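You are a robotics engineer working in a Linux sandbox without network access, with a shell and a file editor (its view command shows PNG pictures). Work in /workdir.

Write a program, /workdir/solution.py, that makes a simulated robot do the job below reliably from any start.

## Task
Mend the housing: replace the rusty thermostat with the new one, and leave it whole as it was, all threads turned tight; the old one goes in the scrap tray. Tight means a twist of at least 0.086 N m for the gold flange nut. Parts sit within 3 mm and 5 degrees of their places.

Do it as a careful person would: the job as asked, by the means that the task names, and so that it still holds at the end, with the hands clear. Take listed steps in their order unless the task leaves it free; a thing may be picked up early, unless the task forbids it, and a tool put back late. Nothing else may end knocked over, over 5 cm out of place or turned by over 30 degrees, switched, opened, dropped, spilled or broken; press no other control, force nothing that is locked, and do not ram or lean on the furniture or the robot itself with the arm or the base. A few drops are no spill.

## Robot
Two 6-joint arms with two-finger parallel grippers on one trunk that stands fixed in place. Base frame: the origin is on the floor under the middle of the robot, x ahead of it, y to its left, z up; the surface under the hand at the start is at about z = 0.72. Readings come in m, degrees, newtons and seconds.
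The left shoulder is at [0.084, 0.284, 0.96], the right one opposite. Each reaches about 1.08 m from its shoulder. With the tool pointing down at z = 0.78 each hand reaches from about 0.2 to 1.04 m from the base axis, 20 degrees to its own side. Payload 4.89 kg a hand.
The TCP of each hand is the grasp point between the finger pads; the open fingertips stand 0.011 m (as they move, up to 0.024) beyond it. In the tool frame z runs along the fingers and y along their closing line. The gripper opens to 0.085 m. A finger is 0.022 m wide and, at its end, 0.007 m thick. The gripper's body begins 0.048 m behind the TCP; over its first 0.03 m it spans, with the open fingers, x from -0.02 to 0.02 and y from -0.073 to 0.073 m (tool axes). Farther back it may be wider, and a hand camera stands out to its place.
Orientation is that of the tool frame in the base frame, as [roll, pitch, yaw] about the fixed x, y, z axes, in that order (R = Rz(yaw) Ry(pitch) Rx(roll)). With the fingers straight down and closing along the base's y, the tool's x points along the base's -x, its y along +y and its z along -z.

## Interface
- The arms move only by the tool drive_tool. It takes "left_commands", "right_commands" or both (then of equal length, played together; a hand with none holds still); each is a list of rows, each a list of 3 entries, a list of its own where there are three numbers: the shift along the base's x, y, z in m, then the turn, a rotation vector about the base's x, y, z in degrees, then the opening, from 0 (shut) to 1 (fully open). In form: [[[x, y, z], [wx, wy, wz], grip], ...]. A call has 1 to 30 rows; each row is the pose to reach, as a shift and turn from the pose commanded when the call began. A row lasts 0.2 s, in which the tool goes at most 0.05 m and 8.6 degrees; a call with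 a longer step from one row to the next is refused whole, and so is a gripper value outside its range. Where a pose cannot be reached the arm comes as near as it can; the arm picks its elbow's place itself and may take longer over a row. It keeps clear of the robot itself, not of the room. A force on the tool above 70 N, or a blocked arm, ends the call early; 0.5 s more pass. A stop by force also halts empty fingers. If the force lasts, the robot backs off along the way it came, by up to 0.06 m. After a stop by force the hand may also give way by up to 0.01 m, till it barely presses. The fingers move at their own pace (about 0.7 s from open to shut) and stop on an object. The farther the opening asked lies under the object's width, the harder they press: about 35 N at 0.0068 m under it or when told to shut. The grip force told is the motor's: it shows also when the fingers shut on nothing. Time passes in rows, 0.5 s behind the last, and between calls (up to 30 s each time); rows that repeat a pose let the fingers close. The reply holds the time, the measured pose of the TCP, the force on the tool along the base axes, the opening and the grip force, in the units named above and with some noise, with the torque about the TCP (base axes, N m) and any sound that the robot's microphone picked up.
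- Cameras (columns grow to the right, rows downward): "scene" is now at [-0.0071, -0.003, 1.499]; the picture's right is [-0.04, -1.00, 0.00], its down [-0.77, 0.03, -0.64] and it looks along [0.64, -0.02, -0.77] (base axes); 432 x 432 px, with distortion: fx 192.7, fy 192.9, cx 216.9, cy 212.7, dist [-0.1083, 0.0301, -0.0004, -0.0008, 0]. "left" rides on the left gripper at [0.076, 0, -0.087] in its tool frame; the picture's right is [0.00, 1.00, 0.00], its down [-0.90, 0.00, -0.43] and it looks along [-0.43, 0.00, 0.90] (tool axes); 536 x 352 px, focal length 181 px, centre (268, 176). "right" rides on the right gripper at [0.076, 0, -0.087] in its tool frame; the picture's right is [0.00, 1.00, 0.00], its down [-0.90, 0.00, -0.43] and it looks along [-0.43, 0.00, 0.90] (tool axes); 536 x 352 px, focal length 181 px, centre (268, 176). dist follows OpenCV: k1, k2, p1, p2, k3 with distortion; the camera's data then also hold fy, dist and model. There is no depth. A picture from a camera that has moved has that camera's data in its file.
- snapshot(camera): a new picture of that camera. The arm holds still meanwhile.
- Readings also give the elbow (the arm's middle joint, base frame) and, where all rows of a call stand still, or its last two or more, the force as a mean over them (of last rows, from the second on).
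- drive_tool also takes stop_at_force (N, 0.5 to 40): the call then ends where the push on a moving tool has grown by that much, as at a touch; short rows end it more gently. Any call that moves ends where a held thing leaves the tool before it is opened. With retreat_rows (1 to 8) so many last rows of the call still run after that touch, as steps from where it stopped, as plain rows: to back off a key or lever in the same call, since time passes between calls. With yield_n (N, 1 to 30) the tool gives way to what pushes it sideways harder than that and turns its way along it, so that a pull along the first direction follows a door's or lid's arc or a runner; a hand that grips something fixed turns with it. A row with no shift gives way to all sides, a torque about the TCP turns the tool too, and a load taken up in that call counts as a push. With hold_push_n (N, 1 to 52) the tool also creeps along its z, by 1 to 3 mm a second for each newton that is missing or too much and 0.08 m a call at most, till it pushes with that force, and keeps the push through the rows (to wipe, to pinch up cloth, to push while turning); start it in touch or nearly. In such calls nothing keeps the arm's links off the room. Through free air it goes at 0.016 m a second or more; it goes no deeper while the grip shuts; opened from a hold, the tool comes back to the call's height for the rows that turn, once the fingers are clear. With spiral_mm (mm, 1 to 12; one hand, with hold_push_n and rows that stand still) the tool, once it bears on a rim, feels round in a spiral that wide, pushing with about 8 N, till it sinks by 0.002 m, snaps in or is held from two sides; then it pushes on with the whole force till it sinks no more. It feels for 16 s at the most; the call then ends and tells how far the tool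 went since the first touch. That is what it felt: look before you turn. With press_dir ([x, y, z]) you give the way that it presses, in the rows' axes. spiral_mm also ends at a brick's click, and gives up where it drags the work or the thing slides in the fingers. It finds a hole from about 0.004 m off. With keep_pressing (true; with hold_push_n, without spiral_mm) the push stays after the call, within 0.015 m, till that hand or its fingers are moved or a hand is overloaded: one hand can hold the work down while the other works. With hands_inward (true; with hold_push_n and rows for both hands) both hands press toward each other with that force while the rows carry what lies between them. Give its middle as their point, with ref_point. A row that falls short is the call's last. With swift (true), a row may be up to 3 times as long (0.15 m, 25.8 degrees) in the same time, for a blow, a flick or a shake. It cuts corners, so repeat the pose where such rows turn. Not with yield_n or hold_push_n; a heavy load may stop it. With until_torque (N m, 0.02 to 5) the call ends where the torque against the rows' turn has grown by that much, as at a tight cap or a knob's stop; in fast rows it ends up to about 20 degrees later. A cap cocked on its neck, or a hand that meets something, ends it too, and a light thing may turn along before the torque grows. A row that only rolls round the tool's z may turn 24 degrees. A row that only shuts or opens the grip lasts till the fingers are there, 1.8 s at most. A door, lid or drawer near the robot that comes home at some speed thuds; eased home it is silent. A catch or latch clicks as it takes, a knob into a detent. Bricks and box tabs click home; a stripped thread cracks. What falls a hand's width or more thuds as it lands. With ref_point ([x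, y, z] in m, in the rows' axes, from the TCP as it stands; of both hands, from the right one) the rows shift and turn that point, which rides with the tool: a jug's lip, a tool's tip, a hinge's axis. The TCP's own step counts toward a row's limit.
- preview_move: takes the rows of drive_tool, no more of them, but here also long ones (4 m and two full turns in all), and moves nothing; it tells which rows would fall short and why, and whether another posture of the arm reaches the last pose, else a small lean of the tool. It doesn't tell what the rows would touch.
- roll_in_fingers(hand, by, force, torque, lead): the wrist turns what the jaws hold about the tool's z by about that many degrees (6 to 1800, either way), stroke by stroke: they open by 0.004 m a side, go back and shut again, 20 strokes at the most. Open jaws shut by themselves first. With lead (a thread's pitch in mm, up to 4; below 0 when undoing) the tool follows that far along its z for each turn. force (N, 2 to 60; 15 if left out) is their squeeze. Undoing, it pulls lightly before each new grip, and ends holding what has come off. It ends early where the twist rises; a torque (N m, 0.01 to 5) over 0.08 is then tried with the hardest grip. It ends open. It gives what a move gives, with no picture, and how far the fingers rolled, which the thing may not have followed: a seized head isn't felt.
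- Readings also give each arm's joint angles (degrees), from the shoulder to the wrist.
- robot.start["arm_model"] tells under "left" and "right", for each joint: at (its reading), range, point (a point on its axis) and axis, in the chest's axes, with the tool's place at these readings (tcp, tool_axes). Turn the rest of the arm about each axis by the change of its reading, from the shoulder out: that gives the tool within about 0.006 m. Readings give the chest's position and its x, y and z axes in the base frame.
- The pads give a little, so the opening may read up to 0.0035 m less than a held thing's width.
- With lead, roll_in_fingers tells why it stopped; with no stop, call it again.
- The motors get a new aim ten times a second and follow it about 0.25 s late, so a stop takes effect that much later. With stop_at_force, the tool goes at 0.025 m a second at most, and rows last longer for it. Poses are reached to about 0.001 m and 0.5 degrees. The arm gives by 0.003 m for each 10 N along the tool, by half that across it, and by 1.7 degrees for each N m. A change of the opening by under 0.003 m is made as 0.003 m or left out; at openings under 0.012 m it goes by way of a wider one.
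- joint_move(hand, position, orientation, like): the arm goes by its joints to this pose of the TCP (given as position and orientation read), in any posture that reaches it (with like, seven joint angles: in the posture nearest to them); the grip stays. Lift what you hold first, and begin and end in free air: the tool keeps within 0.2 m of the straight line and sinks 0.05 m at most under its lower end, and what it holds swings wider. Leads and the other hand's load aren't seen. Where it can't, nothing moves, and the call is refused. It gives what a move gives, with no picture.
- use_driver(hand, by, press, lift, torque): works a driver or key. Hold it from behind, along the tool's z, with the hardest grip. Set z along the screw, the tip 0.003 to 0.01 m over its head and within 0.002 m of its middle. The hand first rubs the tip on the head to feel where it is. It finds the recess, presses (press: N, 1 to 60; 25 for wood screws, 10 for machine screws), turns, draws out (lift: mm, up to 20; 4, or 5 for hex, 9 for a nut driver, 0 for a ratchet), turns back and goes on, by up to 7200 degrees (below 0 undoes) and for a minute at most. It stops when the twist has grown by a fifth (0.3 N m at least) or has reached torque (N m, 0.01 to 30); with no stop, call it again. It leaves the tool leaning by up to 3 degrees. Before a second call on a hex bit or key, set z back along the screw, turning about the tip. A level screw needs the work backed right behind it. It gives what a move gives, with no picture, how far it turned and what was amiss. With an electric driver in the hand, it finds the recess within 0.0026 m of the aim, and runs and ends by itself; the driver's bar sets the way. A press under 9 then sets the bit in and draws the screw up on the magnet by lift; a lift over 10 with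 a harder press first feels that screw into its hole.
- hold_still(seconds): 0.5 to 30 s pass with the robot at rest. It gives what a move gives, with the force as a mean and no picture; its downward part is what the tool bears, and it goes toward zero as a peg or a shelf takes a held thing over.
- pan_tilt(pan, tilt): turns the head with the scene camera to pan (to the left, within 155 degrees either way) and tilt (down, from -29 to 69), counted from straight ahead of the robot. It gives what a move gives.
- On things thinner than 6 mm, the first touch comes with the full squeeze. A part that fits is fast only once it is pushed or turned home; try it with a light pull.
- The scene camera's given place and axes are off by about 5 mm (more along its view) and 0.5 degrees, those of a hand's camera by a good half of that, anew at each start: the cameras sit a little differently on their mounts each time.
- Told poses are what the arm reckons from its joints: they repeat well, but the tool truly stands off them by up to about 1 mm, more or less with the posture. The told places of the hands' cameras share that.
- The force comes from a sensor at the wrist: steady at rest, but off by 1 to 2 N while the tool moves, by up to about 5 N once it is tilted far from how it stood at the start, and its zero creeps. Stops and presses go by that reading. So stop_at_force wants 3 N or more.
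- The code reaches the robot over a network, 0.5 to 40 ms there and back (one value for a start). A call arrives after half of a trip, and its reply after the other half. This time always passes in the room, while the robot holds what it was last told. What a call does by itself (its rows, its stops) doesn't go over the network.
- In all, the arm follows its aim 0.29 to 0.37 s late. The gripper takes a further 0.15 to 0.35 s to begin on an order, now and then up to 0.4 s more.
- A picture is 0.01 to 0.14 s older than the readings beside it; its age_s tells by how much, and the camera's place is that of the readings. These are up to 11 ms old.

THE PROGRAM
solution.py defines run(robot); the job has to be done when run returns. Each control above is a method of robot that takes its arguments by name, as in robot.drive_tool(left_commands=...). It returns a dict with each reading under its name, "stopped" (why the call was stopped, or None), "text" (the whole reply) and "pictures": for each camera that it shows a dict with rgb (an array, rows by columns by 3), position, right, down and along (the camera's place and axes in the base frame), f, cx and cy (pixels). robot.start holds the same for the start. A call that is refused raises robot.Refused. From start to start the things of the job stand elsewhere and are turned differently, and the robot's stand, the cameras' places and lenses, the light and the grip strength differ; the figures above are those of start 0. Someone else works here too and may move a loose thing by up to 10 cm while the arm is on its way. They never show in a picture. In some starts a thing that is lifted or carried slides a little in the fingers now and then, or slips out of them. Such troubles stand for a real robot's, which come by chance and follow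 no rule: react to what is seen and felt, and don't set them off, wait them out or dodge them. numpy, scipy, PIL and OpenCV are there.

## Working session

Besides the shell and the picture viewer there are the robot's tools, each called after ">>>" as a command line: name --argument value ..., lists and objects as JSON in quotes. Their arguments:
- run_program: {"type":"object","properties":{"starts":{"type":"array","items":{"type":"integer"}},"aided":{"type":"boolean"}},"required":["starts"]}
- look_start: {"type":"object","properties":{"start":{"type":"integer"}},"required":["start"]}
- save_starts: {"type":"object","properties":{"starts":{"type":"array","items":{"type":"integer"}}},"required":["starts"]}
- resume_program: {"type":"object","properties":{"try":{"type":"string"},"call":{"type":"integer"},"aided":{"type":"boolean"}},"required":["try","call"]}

Start 0 reads:
time: 0.0
left_position: [0.6733, 0.3911, 1.0727]
left_orientation: [-180.0, 0.0, 180.0]
left_contact_force: [0.0, 0.0, 0.0]
left_ft_torque: [0.0, 0.0, 0.0]
left_grip_width: 0.0852
left_grip_force: 0.0
left_joint angles: [-9.9, 15.2, 0.0, 83.0, 98.2, 90.0, -9.9]
left_elbow: [0.1709, 0.4321, 1.37]
right_position: [0.6179, -0.2098, 1.0444]
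right_orientation: [-179.9, 0.0, -179.9]
right_contact_force: [0.0, 0.0, 0.0]
right_ft_torque: [0.0, 0.0, 0.0]
right_grip_width: 0.0852
right_grip_force: 0.0
right_joint angles: [7.7, 13.5, 0.0, 89.4, 102.8, 90.1, 7.6]
right_elbow: [0.157, -0.4002, 1.373]
chest position: [0.0002, -0.0, 0.9601]
chest axes: [[1.0, 0.0, 0.0], [0.0, 1.0, 0.0], [0.0, 0.0, 1.0]]
head pan, tilt: [-2.2, 50.3]
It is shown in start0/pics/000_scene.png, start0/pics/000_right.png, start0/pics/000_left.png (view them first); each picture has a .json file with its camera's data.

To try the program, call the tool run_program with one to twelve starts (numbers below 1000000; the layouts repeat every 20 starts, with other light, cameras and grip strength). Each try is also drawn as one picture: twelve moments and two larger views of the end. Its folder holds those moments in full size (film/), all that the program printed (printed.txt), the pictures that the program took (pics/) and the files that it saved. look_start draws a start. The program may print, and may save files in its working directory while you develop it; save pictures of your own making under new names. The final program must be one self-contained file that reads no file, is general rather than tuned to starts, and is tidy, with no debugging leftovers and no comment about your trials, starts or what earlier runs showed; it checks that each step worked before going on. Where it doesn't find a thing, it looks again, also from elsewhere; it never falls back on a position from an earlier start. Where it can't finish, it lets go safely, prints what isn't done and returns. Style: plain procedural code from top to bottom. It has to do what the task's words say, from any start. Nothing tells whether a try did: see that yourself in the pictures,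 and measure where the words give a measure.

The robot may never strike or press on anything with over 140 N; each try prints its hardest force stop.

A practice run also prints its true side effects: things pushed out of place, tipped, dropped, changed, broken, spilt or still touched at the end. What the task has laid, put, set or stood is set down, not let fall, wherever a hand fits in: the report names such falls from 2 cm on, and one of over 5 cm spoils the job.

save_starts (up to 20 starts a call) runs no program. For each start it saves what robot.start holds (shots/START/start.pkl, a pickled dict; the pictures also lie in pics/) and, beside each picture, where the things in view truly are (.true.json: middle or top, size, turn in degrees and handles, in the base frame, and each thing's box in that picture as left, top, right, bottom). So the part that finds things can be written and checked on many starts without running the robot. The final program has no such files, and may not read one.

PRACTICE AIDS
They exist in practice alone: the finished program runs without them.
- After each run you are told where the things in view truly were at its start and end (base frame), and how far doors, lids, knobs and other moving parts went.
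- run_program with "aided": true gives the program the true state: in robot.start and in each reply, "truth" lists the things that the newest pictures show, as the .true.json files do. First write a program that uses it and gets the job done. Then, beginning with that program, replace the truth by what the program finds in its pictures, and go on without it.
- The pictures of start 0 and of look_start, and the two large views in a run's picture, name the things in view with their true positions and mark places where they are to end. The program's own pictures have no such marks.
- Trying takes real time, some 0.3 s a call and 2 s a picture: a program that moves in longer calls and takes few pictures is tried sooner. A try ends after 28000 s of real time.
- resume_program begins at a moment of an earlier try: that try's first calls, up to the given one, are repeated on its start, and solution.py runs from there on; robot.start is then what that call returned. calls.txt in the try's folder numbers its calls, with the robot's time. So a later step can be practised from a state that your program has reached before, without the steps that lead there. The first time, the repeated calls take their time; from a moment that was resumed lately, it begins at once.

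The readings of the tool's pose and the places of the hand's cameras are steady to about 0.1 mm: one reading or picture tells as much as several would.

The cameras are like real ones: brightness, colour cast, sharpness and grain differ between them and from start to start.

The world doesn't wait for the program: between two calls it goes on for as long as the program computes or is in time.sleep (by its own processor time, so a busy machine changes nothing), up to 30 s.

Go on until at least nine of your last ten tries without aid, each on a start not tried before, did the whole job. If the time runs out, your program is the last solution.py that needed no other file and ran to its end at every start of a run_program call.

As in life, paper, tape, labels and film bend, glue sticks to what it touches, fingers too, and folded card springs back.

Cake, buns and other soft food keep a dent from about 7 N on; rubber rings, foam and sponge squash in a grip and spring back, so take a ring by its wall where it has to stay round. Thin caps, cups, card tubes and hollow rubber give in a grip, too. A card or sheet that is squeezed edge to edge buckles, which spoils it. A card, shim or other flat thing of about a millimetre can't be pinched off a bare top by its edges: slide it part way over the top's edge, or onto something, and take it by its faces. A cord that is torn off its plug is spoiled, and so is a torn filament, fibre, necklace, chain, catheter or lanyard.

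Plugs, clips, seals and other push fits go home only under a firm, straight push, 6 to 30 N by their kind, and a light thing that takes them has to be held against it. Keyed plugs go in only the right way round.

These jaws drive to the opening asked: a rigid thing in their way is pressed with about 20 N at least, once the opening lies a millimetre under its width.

```bash
cd /workdir; ls -laR . | head -60; for f in start0/pics/*.json; do echo $f; cat $f; echo; done; nproc; free -g; python3 -c "import cv2, numpy, scipy; print(cv2.__version__, numpy.__version__, scipy.__version__)"
```

```text
.:
total 16
drwxr-xr-x  4 agent agent 4096 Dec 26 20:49 .
drwxr-xr-x 22 root  root  4096 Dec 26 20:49 ..
drwxr-xr-x  2 agent agent 4096 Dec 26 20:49 pics
drwxr-xr-x  3 agent agent 4096 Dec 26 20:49 start0

./pics:
total 8
drwxr-xr-x 2 agent agent 4096 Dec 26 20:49 .
drwxr-xr-x 4 agent agent 4096 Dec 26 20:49 ..

./start0:
total 12
drwxr-xr-x 3 agent agent 4096 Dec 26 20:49 .
drwxr-xr-x 4 agent agent 4096 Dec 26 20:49 ..
drwxr-xr-x 2 agent agent 4096 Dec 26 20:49 pics

./start0/pics:
total 884
drwxr-xr-x 2 agent agent   4096 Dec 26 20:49 .
drwxr-xr-x 3 agent agent   4096 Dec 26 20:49 ..
-rw-r--r-- 1 agent agent    194 Jan  1  1970 000_left.json
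-rw-r--r-- 1 agent agent 316276 Jan  1  1970 000_left.png
-rw-r--r-- 1 agent agent    196 Jan  1  1970 000_right.json
-rw-r--r-- 1 agent agent 280100 Jan  1  1970 000_right.png
-rw-r--r-- 1 agent agent    278 Jan  1  1970 000_scene.json
-rw-r--r-- 1 agent agent 281998 Jan  1  1970 000_scene.png
start0/pics/000_left.json
{"position": [0.5973, 0.3912, 1.1589], "right": [-0.0006, 1.0, -0.0003], "down": [0.9027, 0.0006, 0.4303], "along": [0.4303, -0.0, -0.9027], "f": 180.8, "cx": 268.0, "cy": 176.0, "age_s": 0.052}
start0/pics/000_right.json
{"position": [0.5415, -0.21, 1.1309], "right": [-0.0012, 1.0, -0.0018], "down": [0.9028, 0.0019, 0.4302], "along": [0.4302, -0.0011, -0.9028], "f": 180.8, "cx": 268.0, "cy": 176.0, "age_s": 0.043}
start0/pics/000_scene.json
{"position": [-0.0071, -0.003, 1.499], "right": [-0.0386, -0.9993, 0.0], "down": [-0.7688, 0.0297, -0.6388], "along": [0.6383, -0.0247, -0.7694], "f": 192.7, "cx": 216.9, "cy": 212.7, "fy": 192.9, "dist": [-0.1083, 0.0301, -0.0004, -0.0008, 0], "model": "radial", "age_s": 0.03}
2
               total        used        free      shared  buff/cache   available
Mem:               3           0           3           0           0           3
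Swap:              0           0           0
4.12.0 2.3.5 1.16.1
```

View /workdir/start0/pics/000_scene.png

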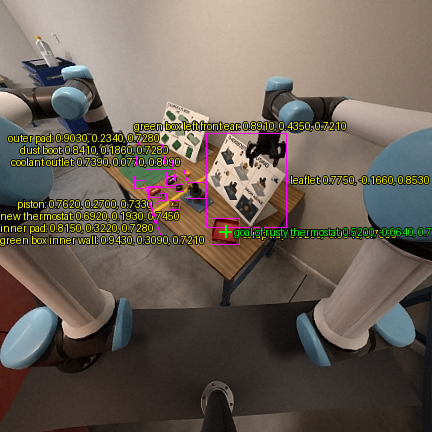

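View /workdir/start0/pics/000_right.png

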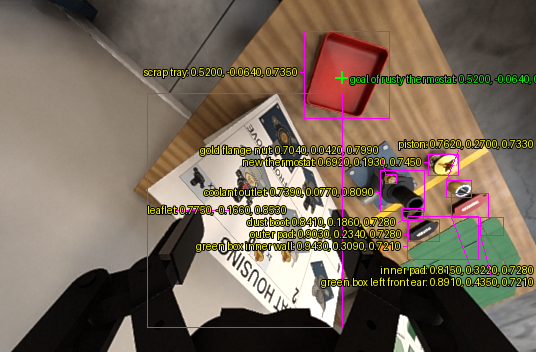

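View /workdir/start0/pics/000_left.png

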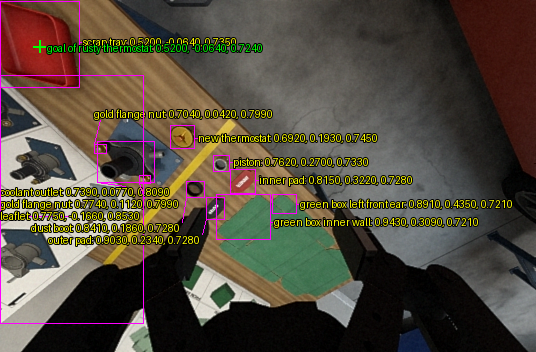

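>>> save_starts --starts '[0,1,2,3,4,5,6,7,8,9,10,11,12,13,14,15,16,17,18,19]'

```text
shots/0: start.pkl, pics/000_scene.true.json, pics/000_right.true.json, pics/000_left.true.json
shots/1: start.pkl, pics/000_scene.true.json, pics/000_right.true.json, pics/000_left.true.json
shots/2: start.pkl, pics/000_scene.true.json, pics/000_right.true.json, pics/000_left.true.json
shots/3: start.pkl, pics/000_scene.true.json, pics/000_right.true.json, pics/000_left.true.json
shots/4: start.pkl, pics/000_scene.true.json, pics/000_right.true.json, pics/000_left.true.json
shots/5: start.pkl, pics/000_scene.true.json, pics/000_right.true.json, pics/000_left.true.json
shots/6: start.pkl, pics/000_scene.true.json, pics/000_right.true.json, pics/000_left.true.json
shots/7: start.pkl, pics/000_scene.true.json, pics/000_right.true.json, pics/000_left.true.json
shots/8: start.pkl, pics/000_scene.true.json, pics/000_right.true.json, pics/000_left.true.json
shots/9: start.pkl, pics/000_scene.true.json, pics/000_right.true.json, pics/000_left.true.json
shots/10: start.pkl, pics/000_scene.true.json, pics/000_right.true.json, pics/000_left.true.json
shots/11: start.pkl, pics/000_scene.true.json, pics/000_right.true.json, pics/000_left.true.json
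shots/12: start.pkl, pics/000_scene.true.json, pics/000_right.true.json, pics/000_left.true.json
shots/13: start.pkl, pics/000_scene.true.json, pics/000_right.true.json, pics/000_left.true.json
shots/14: start.pkl, pics/000_scene.true.json, pics/000_right.true.json, pics/000_left.true.json
shots/15: start.pkl, pics/000_scene.true.json, pics/000_right.true.json, pics/000_left.true.json
shots/16: start.pkl, pics/000_scene.true.json, pics/000_right.true.json, pics/000_left.true.json
shots/17: start.pkl, pics/000_scene.true.json, pics/000_right.true.json, pics/000_left.true.json
shots/18: start.pkl, pics/000_scene.true.json, pics/000_right.true.json, pics/000_left.true.json
shots/19: start.pkl, pics/000_scene.true.json, pics/000_right.true.json, pics/000_left.true.json
```

```bash
cd /workdir; ls shots/0 shots/0/pics; for f in shots/0/pics/*.true.json; do echo $f; cat $f; echo; done; python3 -c "
import pickle
d=pickle.load(open('shots/0/start.pkl','rb'))
for k,v in d.items():
    if k=='pictures':
        for c,p in v.items(): print(c,{a:(b if a!='rgb' else b.shape) for a,b in p.items()})
    else: print(k,':',v)
"
```

```text
shots/0:
pics
start.pkl

shots/0/pics:
000_left.json
000_left.png
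000_left.true.json
000_right.json
000_right.png
000_right.true.json
000_scene.json
000_scene.png
000_scene.true.json
shots/0/pics/000_left.true.json
{"time_s": 0.0, "things": [{"name": "new thermostat", "centre": [0.692, 0.193, 0.745], "size": [0.052, 0.052, 0.051], "yaw": 22.0, "tilt": 0, "foot_top_z": [0.72, 0.771], "box": [170, 125, 194, 148]}, {"name": "coolant outlet", "centre": [0.739, 0.077, 0.809], "size": [0.122, 0.068, 0.058], "yaw": -135.0, "tilt": 0, "foot_top_z": [0.78, 0.838], "box": [97, 141, 154, 182]}, {"name": "gold flange nut", "centre": [0.774, 0.112, 0.799], "size": [0.017, 0.017, 0.011], "yaw": -135.0, "tilt": 0, "foot_top_z": [0.794, 0.805], "box": [139, 175, 150, 183]}, {"name": "gold flange nut", "centre": [0.704, 0.042, 0.799], "size": [0.017, 0.017, 0.011], "yaw": -135.0, "tilt": 0, "foot_top_z": [0.794, 0.805], "box": [94, 144, 106, 153]}, {"name": "scrap tray", "top": [0.52, -0.064, 0.724], "size": [0.114, 0.114], "yaw": -104.0}, {"name": "leaflet", "centre": [0.775, -0.166, 0.853], "size": [0.42, 0.193, 0.265], "yaw": -149.0, "tilt": 0, "foot_top_z": [0.72, 0.985], "box": [0, 75, 143, 323]}, {"name": "scrap tray", "centre": [0.52, -0.064, 0.735], "size": [0.12, 0.12, 0.03], "yaw": -104.0, "tilt": 0, "foot_top_z": [0.72, 0.75], "box": [0, 1, 79, 87]}, {"name": "piston", "centre": [0.762, 0.27, 0.733], "size": [0.034, 0.034, 0.026], "yaw": 135.0, "tilt": 0, "foot_top_z": [0.72, 0.746], "box": [213, 155, 229, 171]}, {"name": "inner pad", "centre": [0.815, 0.322, 0.728], "size": [0.088, 0.042, 0.016], "yaw": -45.0, "tilt": 0, "foot_top_z": [0.72, 0.736], "box": [230, 169, 255, 193]}, {"name": "green box left front ear", "centre": [0.891, 0.435, 0.721], "handles": [[0.882, 0.412, 0.721]], "moves": "turns", "axis": [-0.71, 0.71, 0.0], "pivot": [0.911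, 0.456, 0.721], "now": -0.0, "shut_open": [90.0, 0.0], "box": [272, 194, 296, 213]}, {"name": "dust boot", "centre": [0.841, 0.186, 0.728], "size": [0.044, 0.042, 0.016], "yaw": 135.0, "tilt": 0, "foot_top_z": [0.72, 0.736], "box": [186, 181, 204, 197]}, {"name": "outer pad", "centre": [0.903, 0.234, 0.728], "size": [0.088, 0.042, 0.016], "yaw": -43.0, "tilt": 0, "foot_top_z": [0.72, 0.736], "box": [206, 197, 224, 219]}, {"name": "green box inner wall", "centre": [0.943, 0.309, 0.721], "handles": [[0.932, 0.298, 0.721]], "moves": "turns", "axis": [-0.71, 0.71, 0.0], "pivot": [0.959, 0.326, 0.721], "now": -0.0, "shut_open": [90.0, 0.0], "box": [216, 194, 270, 239]}]}
shots/0/pics/000_right.true.json
{"time_s": 0.0, "things": [{"name": "new thermostat", "centre": [0.692, 0.193, 0.745], "size": [0.052, 0.052, 0.051], "yaw": 22.0, "tilt": 0, "foot_top_z": [0.72, 0.771], "box": [428, 154, 458, 175]}, {"name": "coolant outlet", "centre": [0.739, 0.077, 0.809], "size": [0.122, 0.068, 0.058], "yaw": -135.0, "tilt": 0, "foot_top_z": [0.78, 0.838], "box": [380, 170, 424, 211]}, {"name": "gold flange nut", "centre": [0.774, 0.112, 0.799], "size": [0.017, 0.017, 0.011], "yaw": -135.0, "tilt": 0, "foot_top_z": [0.794, 0.805]}, {"name": "gold flange nut", "centre": [0.704, 0.042, 0.799], "size": [0.017, 0.017, 0.011], "yaw": -135.0, "tilt": 0, "foot_top_z": [0.794, 0.805], "box": [385, 174, 396, 183]}, {"name": "scrap tray", "top": [0.52, -0.064, 0.724], "size": [0.114, 0.114], "yaw": -104.0}, {"name": "leaflet", "centre": [0.775, -0.166, 0.853], "size": [0.42, 0.193, 0.265], "yaw": -149.0, "tilt": 0, "foot_top_z": [0.72, 0.985], "box": [147, 93, 342, 327]}, {"name": "scrap tray", "centre": [0.52, -0.064, 0.735], "size": [0.12, 0.12, 0.03], "yaw": -104.0, "tilt": 0, "foot_top_z": [0.72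, 0.75], "box": [304, 31, 389, 118]}, {"name": "piston", "centre": [0.762, 0.27, 0.733], "size": [0.034, 0.034, 0.026], "yaw": 135.0, "tilt": 0, "foot_top_z": [0.72, 0.746], "box": [446, 180, 471, 197]}, {"name": "inner pad", "centre": [0.815, 0.322, 0.728], "size": [0.088, 0.042, 0.016], "yaw": -45.0, "tilt": 0, "foot_top_z": [0.72, 0.736], "box": [451, 193, 488, 217]}, {"name": "green box left front ear", "centre": [0.891, 0.435, 0.721], "handles": [[0.882, 0.412, 0.721]], "moves": "turns", "axis": [-0.71, 0.71, 0.0], "pivot": [0.911, 0.456, 0.721], "now": -0.0, "shut_open": [90.0, 0.0], "box": [480, 217, 503, 235]}, {"name": "dust boot", "centre": [0.841, 0.186, 0.728], "size": [0.044, 0.042, 0.016], "yaw": 135.0, "tilt": 0, "foot_top_z": [0.72, 0.736], "box": [402, 208, 423, 220]}, {"name": "outer pad", "centre": [0.903, 0.234, 0.728], "size": [0.088, 0.042, 0.016], "yaw": -43.0, "tilt": 0, "foot_top_z": [0.72, 0.736], "box": [408, 219, 439, 241]}, {"name": "green box inner wall", "centre": [0.943, 0.309, 0.721], "handles": [[0.932, 0.298, 0.721]], "moves": "turns", "axis": [-0.71, 0.71, 0.0], "pivot": [0.959, 0.326, 0.721], "now": -0.0, "shut_open": [90.0, 0.0], "box": [407, 216, 478, 259]}]}
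shots/0/pics/000_scene.true.json
{"time_s": 0.0, "things": [{"name": "new thermostat", "centre": [0.692, 0.193, 0.745], "size": [0.052, 0.052, 0.051], "yaw": 22.0, "tilt": 0, "foot_top_z": [0.72, 0.771], "box": [169, 200, 179, 209]}, {"name": "coolant outlet", "centre": [0.739, 0.077, 0.809], "size": [0.122, 0.068, 0.058], "yaw": -135.0, "tilt": 0, "foot_top_z": [0.78, 0.838], "box": [187, 182, 205, 198]}, {"name": "gold flange nut", "centre": [0.774, 0.112, 0.799], "size": [0.017, 0.017, 0.011], "yaw": -135.0, "tilt": 0, "foot_top_z": [0.794, 0.805]}, {"name": "gold flange nut", "centre": [0.704, 0.042, 0.799], "size": [0.017, 0.017, 0.011], "yaw": -135.0, "tilt": 0, "foot_top_z": [0.794, 0.805]}, {"name": "scrap tray", "top": [0.52, -0.064, 0.724], "size": [0.114, 0.114], "yaw": -104.0}, {"name": "leaflet", "centre": [0.775, -0.166, 0.853], "size": [0.42, 0.193, 0.265], "yaw": -149.0, "tilt": 0, "foot_top_z": [0.72, 0.985], "box": [206, 133, 286, 227]}, {"name": "scrap tray", "centre": [0.52, -0.064, 0.735], "size": [0.12, 0.12, 0.03], "yaw": -104.0, "tilt": 0, "foot_top_z": [0.72, 0.75], "box": [211, 218, 239, 244]}, {"name": "piston", "centre": [0.762, 0.27, 0.733], "size": [0.034, 0.034, 0.026], "yaw": 135.0, "tilt": 0, "foot_top_z": [0.72, 0.746], "box": [159, 193, 166, 200]}, {"name": "inner pad", "centre": [0.815, 0.322, 0.728], "size": [0.088, 0.042, 0.016], "yaw": -45.0, "tilt": 0, "foot_top_z": [0.72, 0.736], "box": [148, 186, 161, 197]}, {"name": "green box left front ear", "centre": [0.891, 0.435, 0.721], "handles": [[0.882, 0.412, 0.721]], "moves": "turns", "axis": [-0.71, 0.71, 0.0], "pivot": [0.911, 0.456, 0.721], "now": -0.0, "shut_open": [90.0, 0.0], "box": [134, 180, 145, 188]}, {"name": "dust boot", "centre": [0.841, 0.186, 0.728], "size": [0.044, 0.042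, 0.016], "yaw": 135.0, "tilt": 0, "foot_top_z": [0.72, 0.736], "box": [175, 184, 183, 191]}, {"name": "outer pad", "centre": [0.903, 0.234, 0.728], "size": [0.088, 0.042, 0.016], "yaw": -43.0, "tilt": 0, "foot_top_z": [0.72, 0.736], "box": [166, 176, 177, 185]}, {"name": "green box inner wall", "centre": [0.943, 0.309, 0.721], "handles": [[0.932, 0.298, 0.721]], "moves": "turns", "axis": [-0.71, 0.71, 0.0], "pivot": [0.959, 0.326, 0.721], "now": -0.0, "shut_open": [90.0, 0.0], "box": [145, 169, 175, 187]}]}
stopped : None
text : time: 0.0
left_position: [0.6733, 0.3911, 1.0727]
left_orientation: [-180.0, 0.0, 180.0]
left_contact_force: [0.0, 0.0, 0.0]
left_ft_torque: [0.0, 0.0, 0.0]
left_grip_width: 0.0852
left_grip_force: 0.0
left_joint angles: [-9.9, 15.2, 0.0, 83.0, 98.2, 90.0, -9.9]
left_elbow: [0.1709, 0.4321, 1.37]
right_position: [0.6179, -0.2098, 1.0444]
right_orientation: [-179.9, 0.0, -179.9]
right_contact_force: [0.0, 0.0, 0.0]
right_ft_torque: [0.0, 0.0, 0.0]
right_grip_width: 0.0852
right_grip_force: 0.0
right_joint angles: [7.7, 13.5, 0.0, 89.4, 102.8, 90.1, 7.6]
right_elbow: [0.157, -0.4002, 1.373]
chest position: [0.0002, -0.0, 0.9601]
chest axes: [[1.0, 0.0, 0.0], [0.0, 1.0, 0.0], [0.0, 0.0, 1.0]]
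head pan, tilt: [-2.2, 50.3]
time : 0.0
left_position : [0.6733, 0.3911, 1.0727]
left_orientation : [-180.0, 0.0, 180.0]
left_contact_force : [0.0, 0.0, 0.0]
left_ft_torque : [0.0, 0.0, 0.0]
left_grip_width : 0.0852
left_grip_force : 0.0
left_joint angles : [-9.9, 15.2, 0.0, 83.0, 98.2, 90.0, -9.9]
left_elbow : [0.1709, 0.4321, 1.37]
right_position : [0.6179, -0.2098, 1.0444]
right_orientation : [-179.9, 0.0, -179.9]
right_contact_force : [0.0, 0.0, 0.0]
right_ft_torque : [0.0, 0.0, 0.0]
right_grip_width : 0.0852
right_grip_force : 0.0
right_joint angles : [7.7, 13.5, 0.0, 89.4, 102.8, 90.1, 7.6]
right_elbow : [0.157, -0.4002, 1.373]
chest position : [0.0002, -0.0, 0.9601]
chest axes : [[1.0, 0.0, 0.0], [0.0, 1.0, 0.0], [0.0, 0.0, 1.0]]
head pan, tilt : [-2.2, 50.3]
scene {'position': array([-0.0071, -0.003 ,  1.499 ]), 'right': array([-0.0386, -0.9993,  0.    ]), 'down': array([-0.7688,  0.0297, -0.6388]), 'along': array([ 0.6383, -0.0247, -0.7694]), 'f': 192.7, 'cx': 216.9, 'cy': 212.7, 'fy': 192.9, 'dist': array([-0.1083,  0.0301, -0.0004, -0.0008,  0.    ]), 'model': 'radial', 'age_s': 0.03, 'rgb': (432, 432, 3)}
right {'position': array([ 0.5415, -0.21  ,  1.1309]), 'right': array([-0.0012,  1.    , -0.0018]), 'down': array([0.9028, 0.0019, 0.4302]), 'along': array([ 0.4302, -0.0011, -0.9028]), 'f': 180.8, 'cx': 268.0, 'cy': 176.0, 'age_s': 0.043, 'rgb': (352, 536, 3)}
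left {'position': array([0.5973, 0.3912, 1.1589]), 'right': array([-6.e-04,  1.e+00, -3.e-04]), 'down': array([9.027e-01, 6.000e-04, 4.303e-01]), 'along': array([ 0.4303, -0.    , -0.9027]), 'f': 180.8, 'cx': 268.0, 'cy': 176.0, 'age_s': 0.052, 'rgb': (352, 536, 3)}
arm_model : {'left': {'at': [-9.88, 15.18, 0.0, 82.96, 98.15, 90.04, -9.87], 'range': [[-170.0, 170.0], [-95.0, 112.0], [0.0, 0.0], [2.0, 164.0], [-66.0, 273.0], [-170.0, 170.0], [-175.0, 175.0]], 'point': [[0.06, 0.42, 0.0], [0.0837, 0.284, 0.0], [0.0837, 0.284, 0.0], [0.1709, 0.4322, 0.4102], [0.5532, 0.4988, 0.3546], [0.575, 0.3736, 0.3546], [0.6735, 0.3909, 0.2546]], 'axis': [[0.0, 0.0, -1.0], [-0.1715, 0.9852, 0.0], [0.0, 0.0, 0.0], [-0.1715, 0.9852, 0.0], [0.1715, -0.9852, 0.0], [0.9852, 0.1715, 0.0001], [0.0, -0.0006, 1.0]], 'slides': [False, False, False, False, False, False, False], 'tcp': [0.6735, 0.3909, 0.1126], 'tool_axes': [[-1.0, -0.0001, 0.0], [-0.0001, 1.0, 0.0006], [0.0, 0.0006, -1.0]]}, 'right': {'at': [7.68, 13.45, 0.0, 89.37, 102.82, 90.05, 7.6], 'range': [[-170.0, 170.0], [-95.0, 112.0], [0.0, 0.0], [2.0, 164.0], [-66.0, 273.0], [-170.0, 170.0], [-175.0, 175.0]], 'point': [[0.06, -0.42, 0.0], [0.0416, -0.2832, 0.0], [0.0416, -0.2832, 0.0], [0.1571, -0.3999, 0.4133], [0.5359, -0.3488, 0.3263], [0.5189, -0.2229, 0.3263], [0.618, -0.2097, 0.2263]], 'axis': [[0.0, 0.0, 1.0], [-0.1336, 0.991, 0.0], [0.0, 0.0, 0.0], [-0.1336, 0.991, 0.0], [0.1336, -0.991, 0.0], [-0.991, -0.1336, 0.0001], [0.0, -0.0009, -1.0]], 'slides': [False, False, False, False, False, False, False], 'tcp': [0.618, -0.2098, 0.0843], 'tool_axes': [[-1.0, -0.0013, 0.0], [-0.0013, 1.0, -0.0009], [0.0, -0.0009, -1.0]]}}
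```

```bash
cd /workdir; cat > summ.py <<'E'
import json,pickle,glob
for s in range(20):
    d=pickle.load(open(f'shots/{s}/start.pkl','rb'))
    seen={}
    for c in ['scene','left','right']:
        for t in json.load(open(f'shots/{s}/pics/000_{c}.true.json'))['things']:
            if 'centre' in t: seen[(t['name'],tuple(t['centre']))]=t
    print('---',s,d['left_position'],d['right_position'],d['head pan, tilt'],d['chest position'])
    oth=[]
    for (n,c),t in sorted(seen.items()):
        if n in('new thermostat','coolant outlet','gold flange nut','scrap tray','leaflet') or 'therm' in n or 'nut' in n: print('  ',n,c,t.get('size'),t.get('yaw'),t.get('foot_top_z'))
        else: oth.append(n)
    print('   other',oth)
E
python3 summ.py
python3 -c "
from PIL import Image
for c,w,h in [('scene',432,432),('left',536,352),('right',536,352)]:
  for k in range(2):
    n=4 if c=='scene' else 3
    im=Image.new('RGB',(w*n,h*(3 if c=='scene' else 4)))
    for i in range(10):
        im.paste(Image.open(f'shots/{k*10+i}/pics/000_{c}.png'),((i%n)*w,(i//n)*h))
    im.save(f'pics/m_{c}{k}.png')
"
```

```text
--- 0 [0.6733, 0.3911, 1.0727] [0.6179, -0.2098, 1.0444] [-2.2, 50.3] [0.0002, -0.0, 0.9601]
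   coolant outlet (0.739, 0.077, 0.809) [0.122, 0.068, 0.058] -135.0 [0.78, 0.838]
   gold flange nut (0.704, 0.042, 0.799) [0.017, 0.017, 0.011] -135.0 [0.794, 0.805]
   gold flange nut (0.774, 0.112, 0.799) [0.017, 0.017, 0.011] -135.0 [0.794, 0.805]
   leaflet (0.775, -0.166, 0.853) [0.42, 0.193, 0.265] -149.0 [0.72, 0.985]
   new thermostat (0.692, 0.193, 0.745) [0.052, 0.052, 0.051] 22.0 [0.72, 0.771]
   scrap tray (0.52, -0.064, 0.735) [0.12, 0.12, 0.03] -104.0 [0.72, 0.75]
   other ['dust boot', 'green box inner wall', 'green box left front ear', 'inner pad', 'outer pad', 'piston']
--- 1 [0.539, 0.2776, 1.0132] [0.5413, -0.1458, 1.0877] [0.5, 38.6] [-0.0, -0.0001, 0.9599]
   coolant outlet (0.774, 0.112, 0.809) [0.122, 0.068, 0.058] -135.0 [0.78, 0.838]
   gold flange nut (0.81, 0.148, 0.799) [0.017, 0.017, 0.011] -135.0 [0.794, 0.805]
   leaflet (0.862, -0.156, 0.853) [0.42, 0.193, 0.265] -134.0 [0.72, 0.985]
   new thermostat (0.663, -0.011, 0.745) [0.052, 0.052, 0.051] 124.0 [0.72, 0.771]
   scrap tray (0.544, -0.075, 0.735) [0.12, 0.12, 0.03] 150.0 [0.72, 0.75]
   other ['dust boot', 'inner pad', 'piston']
--- 2 [0.4723, 0.3732, 1.0821] [0.5565, -0.0667, 1.0971] [3.4, 43.3] [-0.0, 0.0, 0.96]
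   coolant outlet (0.668, 0.148, 0.809) [0.122, 0.068, 0.058] -135.0 [0.78, 0.838]
   gold flange nut (0.633, 0.112, 0.799) [0.017, 0.017, 0.011] -135.0 [0.794, 0.805]
   leaflet (0.748, -0.113, 0.853) [0.42, 0.193, 0.265] -134.0 [0.72, 0.985]
   new thermostat (0.786, 0.145, 0.745) [0.052, 0.052, 0.051] 85.0 [0.72, 0.771]
   scrap tray (0.512, 0.044, 0.735) [0.12, 0.12, 0.03] -139.0 [0.72, 0.75]
   other ['inner pad', 'piston']
--- 3 [0.6388, 0.2244, 0.9982] [0.5712, -0.2415, 0.9945] [5.5, 54.8] [0.0, -0.0001, 0.96]
   coolant outlet (0.668, 0.006, 0.809) [0.122, 0.068, 0.058] -135.0 [0.78, 0.838]
   gold flange nut (0.633, -0.029, 0.799) [0.017, 0.017, 0.011] -135.0 [0.794, 0.805]
   gold flange nut (0.704, 0.042, 0.799) [0.017, 0.017, 0.011] -135.0 [0.794, 0.805]
   leaflet (0.735, -0.246, 0.853) [0.42, 0.193, 0.265] -154.0 [0.72, 0.985]
   new thermostat (0.557, 0.064, 0.745) [0.052, 0.052, 0.051] 32.0 [0.72, 0.771]
   scrap tray (0.453, -0.087, 0.735) [0.12, 0.12, 0.03] -136.0 [0.72, 0.75]
   other ['dust boot', 'grease tub', 'green box front wall', 'green box inner wall', 'green box left front ear', 'green box wall top', 'inner pad', 'outer pad', 'piston']
--- 4 [0.6288, 0.2695, 1.0586] [0.6453, -0.1858, 0.9927] [-9.8, 54.4] [-0.0001, 0.0, 0.96]
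   coolant outlet (0.739, 0.077, 0.809) [0.122, 0.068, 0.058] -135.0 [0.78, 0.838]
   gold flange nut (0.704, 0.042, 0.799) [0.017, 0.017, 0.011] -135.0 [0.794, 0.805]
   gold flange nut (0.774, 0.112, 0.799) [0.017, 0.017, 0.011] -135.0 [0.794, 0.805]
   leaflet (0.907, -0.167, 0.853) [0.42, 0.193, 0.265] -124.0 [0.72, 0.985]
   new thermostat (0.504, 0.01, 0.745) [0.052, 0.052, 0.051] 145.0 [0.72, 0.771]
   scrap tray (0.576, -0.107, 0.735) [0.12, 0.12, 0.03] -132.0 [0.72, 0.75]
   other ['dust boot', 'inner pad', 'outer pad', 'piston']
--- 5 [0.6894, 0.2731, 1.0009] [0.6185, -0.2539, 1.0982] [-6.3, 50.5] [-0.0002, 0.0, 0.96]
   coolant outlet (0.739, 0.077, 0.809) [0.122, 0.068, 0.058] -135.0 [0.78, 0.838]
   gold flange nut (0.704, 0.042, 0.799) [0.017, 0.017, 0.011] -135.0 [0.794, 0.805]
   gold flange nut (0.774, 0.112, 0.799) [0.017, 0.017, 0.011] -135.0 [0.794, 0.805]
   leaflet (0.865, -0.229, 0.853) [0.42, 0.193, 0.265] -135.0 [0.72, 0.985]
   new thermostat (0.546, 0.08, 0.745) [0.052, 0.052, 0.051] 113.0 [0.72, 0.771]
   scrap tray (0.516, -0.149, 0.735) [0.12, 0.12, 0.03] -139.0 [0.72, 0.75]
   other ['dust boot', 'grease tub', 'green box front wall', 'green box inner wall', 'green box left front ear', 'green box wall top', 'inner pad', 'outer pad', 'piston']
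--- 6 [0.5341, 0.3031, 1.102] [0.5727, -0.2438, 1.0987] [-8.9, 49.7] [0.0001, -0.0, 0.96]
   coolant outlet (0.668, 0.077, 0.809) [0.122, 0.068, 0.058] -135.0 [0.78, 0.838]
   gold flange nut (0.633, 0.042, 0.799) [0.017, 0.017, 0.011] -135.0 [0.794, 0.805]
   gold flange nut (0.704, 0.112, 0.799) [0.017, 0.017, 0.011] -135.0 [0.794, 0.805]
   leaflet (0.738, -0.238, 0.853) [0.42, 0.193, 0.265] -151.0 [0.72, 0.985]
   new thermostat (0.51, 0.042, 0.745) [0.052, 0.052, 0.051] -105.0 [0.72, 0.771]
   scrap tray (0.459, -0.18, 0.735) [0.12, 0.12, 0.03] -129.0 [0.72, 0.75]
   other ['inner pad', 'piston']
--- 7 [0.6202, 0.3854, 1.0907] [0.5486, -0.1137, 1.0412] [-1.2, 55.5] [0.0, -0.0001, 0.9599]
   coolant outlet (0.668, 0.148, 0.809) [0.122, 0.068, 0.058] -135.0 [0.78, 0.838]
   gold flange nut (0.633, 0.112, 0.799) [0.017, 0.017, 0.011] -135.0 [0.794, 0.805]
   gold flange nut (0.704, 0.183, 0.799) [0.017, 0.017, 0.011] -135.0 [0.794, 0.805]
   leaflet (0.824, -0.064, 0.853) [0.42, 0.193, 0.265] -134.0 [0.72, 0.985]
   new thermostat (0.612, 0.231, 0.745) [0.052, 0.052, 0.051] 59.0 [0.72, 0.771]
   scrap tray (0.492, -0.038, 0.735) [0.12, 0.12, 0.03] -177.0 [0.72, 0.75]
   other ['dust boot', 'green box inner wall', 'green box left front ear', 'inner pad', 'outer pad', 'piston']
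--- 8 [0.5879, 0.3114, 1.0001] [0.6029, -0.1772, 1.0123] [13.5, 56.6] [0.0, -0.0, 0.9601]
   coolant outlet (0.668, 0.077, 0.809) [0.122, 0.068, 0.058] -135.0 [0.78, 0.838]
   gold flange nut (0.633, 0.042, 0.799) [0.017, 0.017, 0.011] -135.0 [0.794, 0.805]
   gold flange nut (0.704, 0.112, 0.799) [0.017, 0.017, 0.011] -135.0 [0.794, 0.805]
   leaflet (0.829, -0.251, 0.853) [0.42, 0.193, 0.265] -133.0 [0.72, 0.985]
   new thermostat (0.606, -0.033, 0.745) [0.052, 0.052, 0.051] -147.0 [0.72, 0.771]
   scrap tray (0.429, -0.064, 0.735) [0.12, 0.12, 0.03] -176.0 [0.72, 0.75]
   other ['dust boot', 'grease tub', 'green box front wall', 'green box inner wall', 'green box left front ear', 'green box wall top', 'inner pad', 'outer pad', 'piston']
--- 9 [0.5361, 0.3602, 0.9978] [0.5932, -0.1964, 1.0726] [7.3, 54.8] [-0.0, 0.0001, 0.9601]
   coolant outlet (0.704, 0.112, 0.809) [0.122, 0.068, 0.058] -135.0 [0.78, 0.838]
   gold flange nut (0.668, 0.077, 0.799) [0.017, 0.017, 0.011] -135.0 [0.794, 0.805]
   leaflet (0.8, -0.076, 0.853) [0.42, 0.193, 0.265] -128.0 [0.72, 0.985]
   new thermostat (0.581, -0.012, 0.745) [0.052, 0.052, 0.051] -62.0 [0.72, 0.771]
   scrap tray (0.467, -0.102, 0.735) [0.12, 0.12, 0.03] -145.0 [0.72, 0.75]
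   other ['dust boot', 'green box left front ear', 'inner pad', 'outer pad', 'piston']
--- 10 [0.549, 0.3243, 1.0166] [0.6083, -0.2084, 1.0873] [0.1, 53.2] [0.0001, -0.0001, 0.96]
   coolant outlet (0.633, 0.042, 0.809) [0.122, 0.068, 0.058] -135.0 [0.78, 0.838]
   gold flange nut (0.598, 0.006, 0.799) [0.017, 0.017, 0.011] -135.0 [0.794, 0.805]
   gold flange nut (0.668, 0.077, 0.799) [0.017, 0.017, 0.011] -135.0 [0.794, 0.805]
   leaflet (0.769, -0.165, 0.853) [0.42, 0.193, 0.265] -135.0 [0.72, 0.985]
   new thermostat (0.543, 0.139, 0.745) [0.052, 0.052, 0.051] 21.0 [0.72, 0.771]
   scrap tray (0.431, -0.133, 0.735) [0.12, 0.12, 0.03] -24.0 [0.72, 0.75]
   other ['dust boot', 'green box front wall', 'green box inner wall', 'green box left front ear', 'green box wall top', 'inner pad', 'outer pad', 'piston']
--- 11 [0.659, 0.3034, 1.0946] [0.6419, -0.3353, 1.0067] [-7.3, 56.3] [0.0, -0.0, 0.96]
   coolant outlet (0.668, 0.006, 0.809) [0.122, 0.068, 0.058] -135.0 [0.78, 0.838]
   gold flange nut (0.633, -0.029, 0.799) [0.017, 0.017, 0.011] -135.0 [0.794, 0.805]
   gold flange nut (0.704, 0.042, 0.799) [0.017, 0.017, 0.011] -135.0 [0.794, 0.805]
   leaflet (0.796, -0.224, 0.853) [0.42, 0.193, 0.265] -120.0 [0.72, 0.985]
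   new thermostat (0.577, -0.127, 0.745) [0.052, 0.052, 0.051] -158.0 [0.72, 0.771]
   other ['dust boot', 'green box inner wall', 'green box left front ear', 'green box wall top', 'inner pad', 'outer pad', 'piston']
--- 12 [0.7054, 0.353, 1.0313] [0.5474, -0.1208, 1.0058] [-2.9, 49.6] [0.0001, 0.0001, 0.96]
   coolant outlet (0.739, 0.148, 0.809) [0.122, 0.068, 0.058] -135.0 [0.78, 0.838]
   gold flange nut (0.704, 0.112, 0.799) [0.017, 0.017, 0.011] -135.0 [0.794, 0.805]
   gold flange nut (0.774, 0.183, 0.799) [0.017, 0.017, 0.011] -135.0 [0.794, 0.805]
   leaflet (0.864, -0.213, 0.853) [0.42, 0.193, 0.265] -129.0 [0.72, 0.985]
   new thermostat (0.659, -0.006, 0.745) [0.052, 0.052, 0.051] 84.0 [0.72, 0.771]
   scrap tray (0.542, -0.117, 0.735) [0.12, 0.12, 0.03] -142.0 [0.72, 0.75]
   other ['dust boot', 'grease tub', 'green box front wall', 'green box inner wall', 'green box left front ear', 'green box wall top', 'inner pad', 'outer pad', 'piston']
--- 13 [0.6465, 0.3171, 1.0124] [0.5424, -0.1416, 0.9997] [5.1, 55.0] [-0.0001, -0.0002, 0.96]
   coolant outlet (0.633, 0.042, 0.809) [0.122, 0.068, 0.058] -135.0 [0.78, 0.838]
   gold flange nut (0.598, 0.006, 0.799) [0.017, 0.017, 0.011] -135.0 [0.794, 0.805]
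   gold flange nut (0.668, 0.077, 0.799) [0.017, 0.017, 0.011] -135.0 [0.794, 0.805]
   leaflet (0.768, -0.276, 0.853) [0.42, 0.193, 0.265] -138.0 [0.72, 0.985]
   new thermostat (0.503, 0.147, 0.745) [0.052, 0.052, 0.051] 177.0 [0.72, 0.771]
   scrap tray (0.444, -0.054, 0.735) [0.12, 0.12, 0.03] 102.0 [0.72, 0.75]
   other ['dust boot', 'green box front wall', 'green box inner wall', 'green box left front ear', 'green box left side', 'green box wall top', 'inner pad', 'outer pad', 'piston']
--- 14 [0.5846, 0.3858, 1.0269] [0.6071, -0.1707, 1.0154] [3.1, 52.5] [-0.0, -0.0001, 0.9599]
   coolant outlet (0.704, 0.112, 0.809) [0.122, 0.068, 0.058] -135.0 [0.78, 0.838]
   gold flange nut (0.668, 0.077, 0.799) [0.017, 0.017, 0.011] -135.0 [0.794, 0.805]
   gold flange nut (0.739, 0.148, 0.799) [0.017, 0.017, 0.011] -135.0 [0.794, 0.805]
   leaflet (0.766, -0.121, 0.853) [0.42, 0.193, 0.265] -124.0 [0.72, 0.985]
   new thermostat (0.498, 0.154, 0.745) [0.052, 0.052, 0.051] 129.0 [0.72, 0.771]
   scrap tray (0.501, -0.026, 0.735) [0.12, 0.12, 0.03] -116.0 [0.72, 0.75]
   other ['dust boot', 'green box inner wall', 'green box left front ear', 'inner pad', 'outer pad', 'piston']
--- 15 [0.6487, 0.3189, 1.0287] [0.5773, -0.3109, 1.0232] [-4.6, 47.1] [0.0002, -0.0, 0.9599]
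   coolant outlet (0.704, 0.042, 0.809) [0.122, 0.068, 0.058] -135.0 [0.78, 0.838]
   gold flange nut (0.668, 0.006, 0.799) [0.017, 0.017, 0.011] -135.0 [0.794, 0.805]
   gold flange nut (0.739, 0.077, 0.799) [0.017, 0.017, 0.011] -135.0 [0.794, 0.805]
   leaflet (0.778, -0.271, 0.853) [0.42, 0.193, 0.265] -130.0 [0.72, 0.985]
   new thermostat (0.597, -0.037, 0.745) [0.052, 0.052, 0.051] -82.0 [0.72, 0.771]
   scrap tray (0.546, -0.179, 0.735) [0.12, 0.12, 0.03] 95.0 [0.72, 0.75]
   other ['dust boot', 'green box front wall', 'green box inner wall', 'green box left front ear', 'green box left side', 'green box wall top', 'inner pad', 'outer pad', 'piston']
--- 16 [0.6838, 0.3536, 1.0466] [0.6435, -0.2422, 1.0062] [0.7, 52.7] [0.0001, -0.0001, 0.96]
   coolant outlet (0.668, 0.006, 0.809) [0.122, 0.068, 0.058] -135.0 [0.78, 0.838]
   gold flange nut (0.633, -0.029, 0.799) [0.017, 0.017, 0.011] -135.0 [0.794, 0.805]
   gold flange nut (0.704, 0.042, 0.799) [0.017, 0.017, 0.011] -135.0 [0.794, 0.805]
   leaflet (0.728, -0.313, 0.853) [0.42, 0.193, 0.265] -127.0 [0.72, 0.985]
   new thermostat (0.515, 0.017, 0.745) [0.052, 0.052, 0.051] -95.0 [0.72, 0.771]
   scrap tray (0.442, -0.109, 0.735) [0.12, 0.12, 0.03] 49.0 [0.72, 0.75]
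   other ['dust boot', 'green box front wall', 'green box inner wall', 'green box left front ear', 'green box left side', 'green box wall top', 'inner pad', 'outer pad', 'piston']
--- 17 [0.5169, 0.2161, 1.0532] [0.5137, -0.223, 1.0857] [1.8, 44.4] [0.0, -0.0001, 0.9599]
   coolant outlet (0.668, 0.006, 0.809) [0.122, 0.068, 0.058] -135.0 [0.78, 0.838]
   gold flange nut (0.633, -0.029, 0.799) [0.017, 0.017, 0.011] -135.0 [0.794, 0.805]
   leaflet (0.807, -0.276, 0.853) [0.42, 0.193, 0.265] -128.0 [0.72, 0.985]
   new thermostat (0.48, 0.042, 0.745) [0.052, 0.052, 0.051] -145.0 [0.72, 0.771]
   scrap tray (0.589, -0.165, 0.735) [0.12, 0.12, 0.03] 50.0 [0.72, 0.75]
   other ['dust boot', 'inner pad', 'piston']
--- 18 [0.5422, 0.3198, 1.0803] [0.5745, -0.2527, 1.0619] [-13.7, 47.6] [-0.0001, -0.0001, 0.96]
   coolant outlet (0.739, 0.077, 0.809) [0.122, 0.068, 0.058] -135.0 [0.78, 0.838]
   gold flange nut (0.704, 0.042, 0.799) [0.017, 0.017, 0.011] -135.0 [0.794, 0.805]
   leaflet (0.774, -0.189, 0.853) [0.42, 0.193, 0.265] -146.0 [0.72, 0.985]
   new thermostat (0.594, 0.069, 0.745) [0.052, 0.052, 0.051] -100.0 [0.72, 0.771]
   scrap tray (0.491, -0.065, 0.735) [0.12, 0.12, 0.03] -96.0 [0.72, 0.75]
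   other ['inner pad', 'piston']
--- 19 [0.5895, 0.3223, 1.0898] [0.5433, -0.1382, 1.0496] [7.7, 53.3] [-0.0001, -0.0001, 0.96]
   coolant outlet (0.739, 0.077, 0.809) [0.122, 0.068, 0.058] -135.0 [0.78, 0.838]
   gold flange nut (0.704, 0.042, 0.799) [0.017, 0.017, 0.011] -135.0 [0.794, 0.805]
   leaflet (0.777, -0.221, 0.853) [0.42, 0.193, 0.265] -144.0 [0.72, 0.985]
   new thermostat (0.612, 0.127, 0.745) [0.052, 0.052, 0.051] 49.0 [0.72, 0.771]
   scrap tray (0.569, -0.041, 0.735) [0.12, 0.12, 0.03] -140.0 [0.72, 0.75]
   other ['inner pad', 'piston']
```

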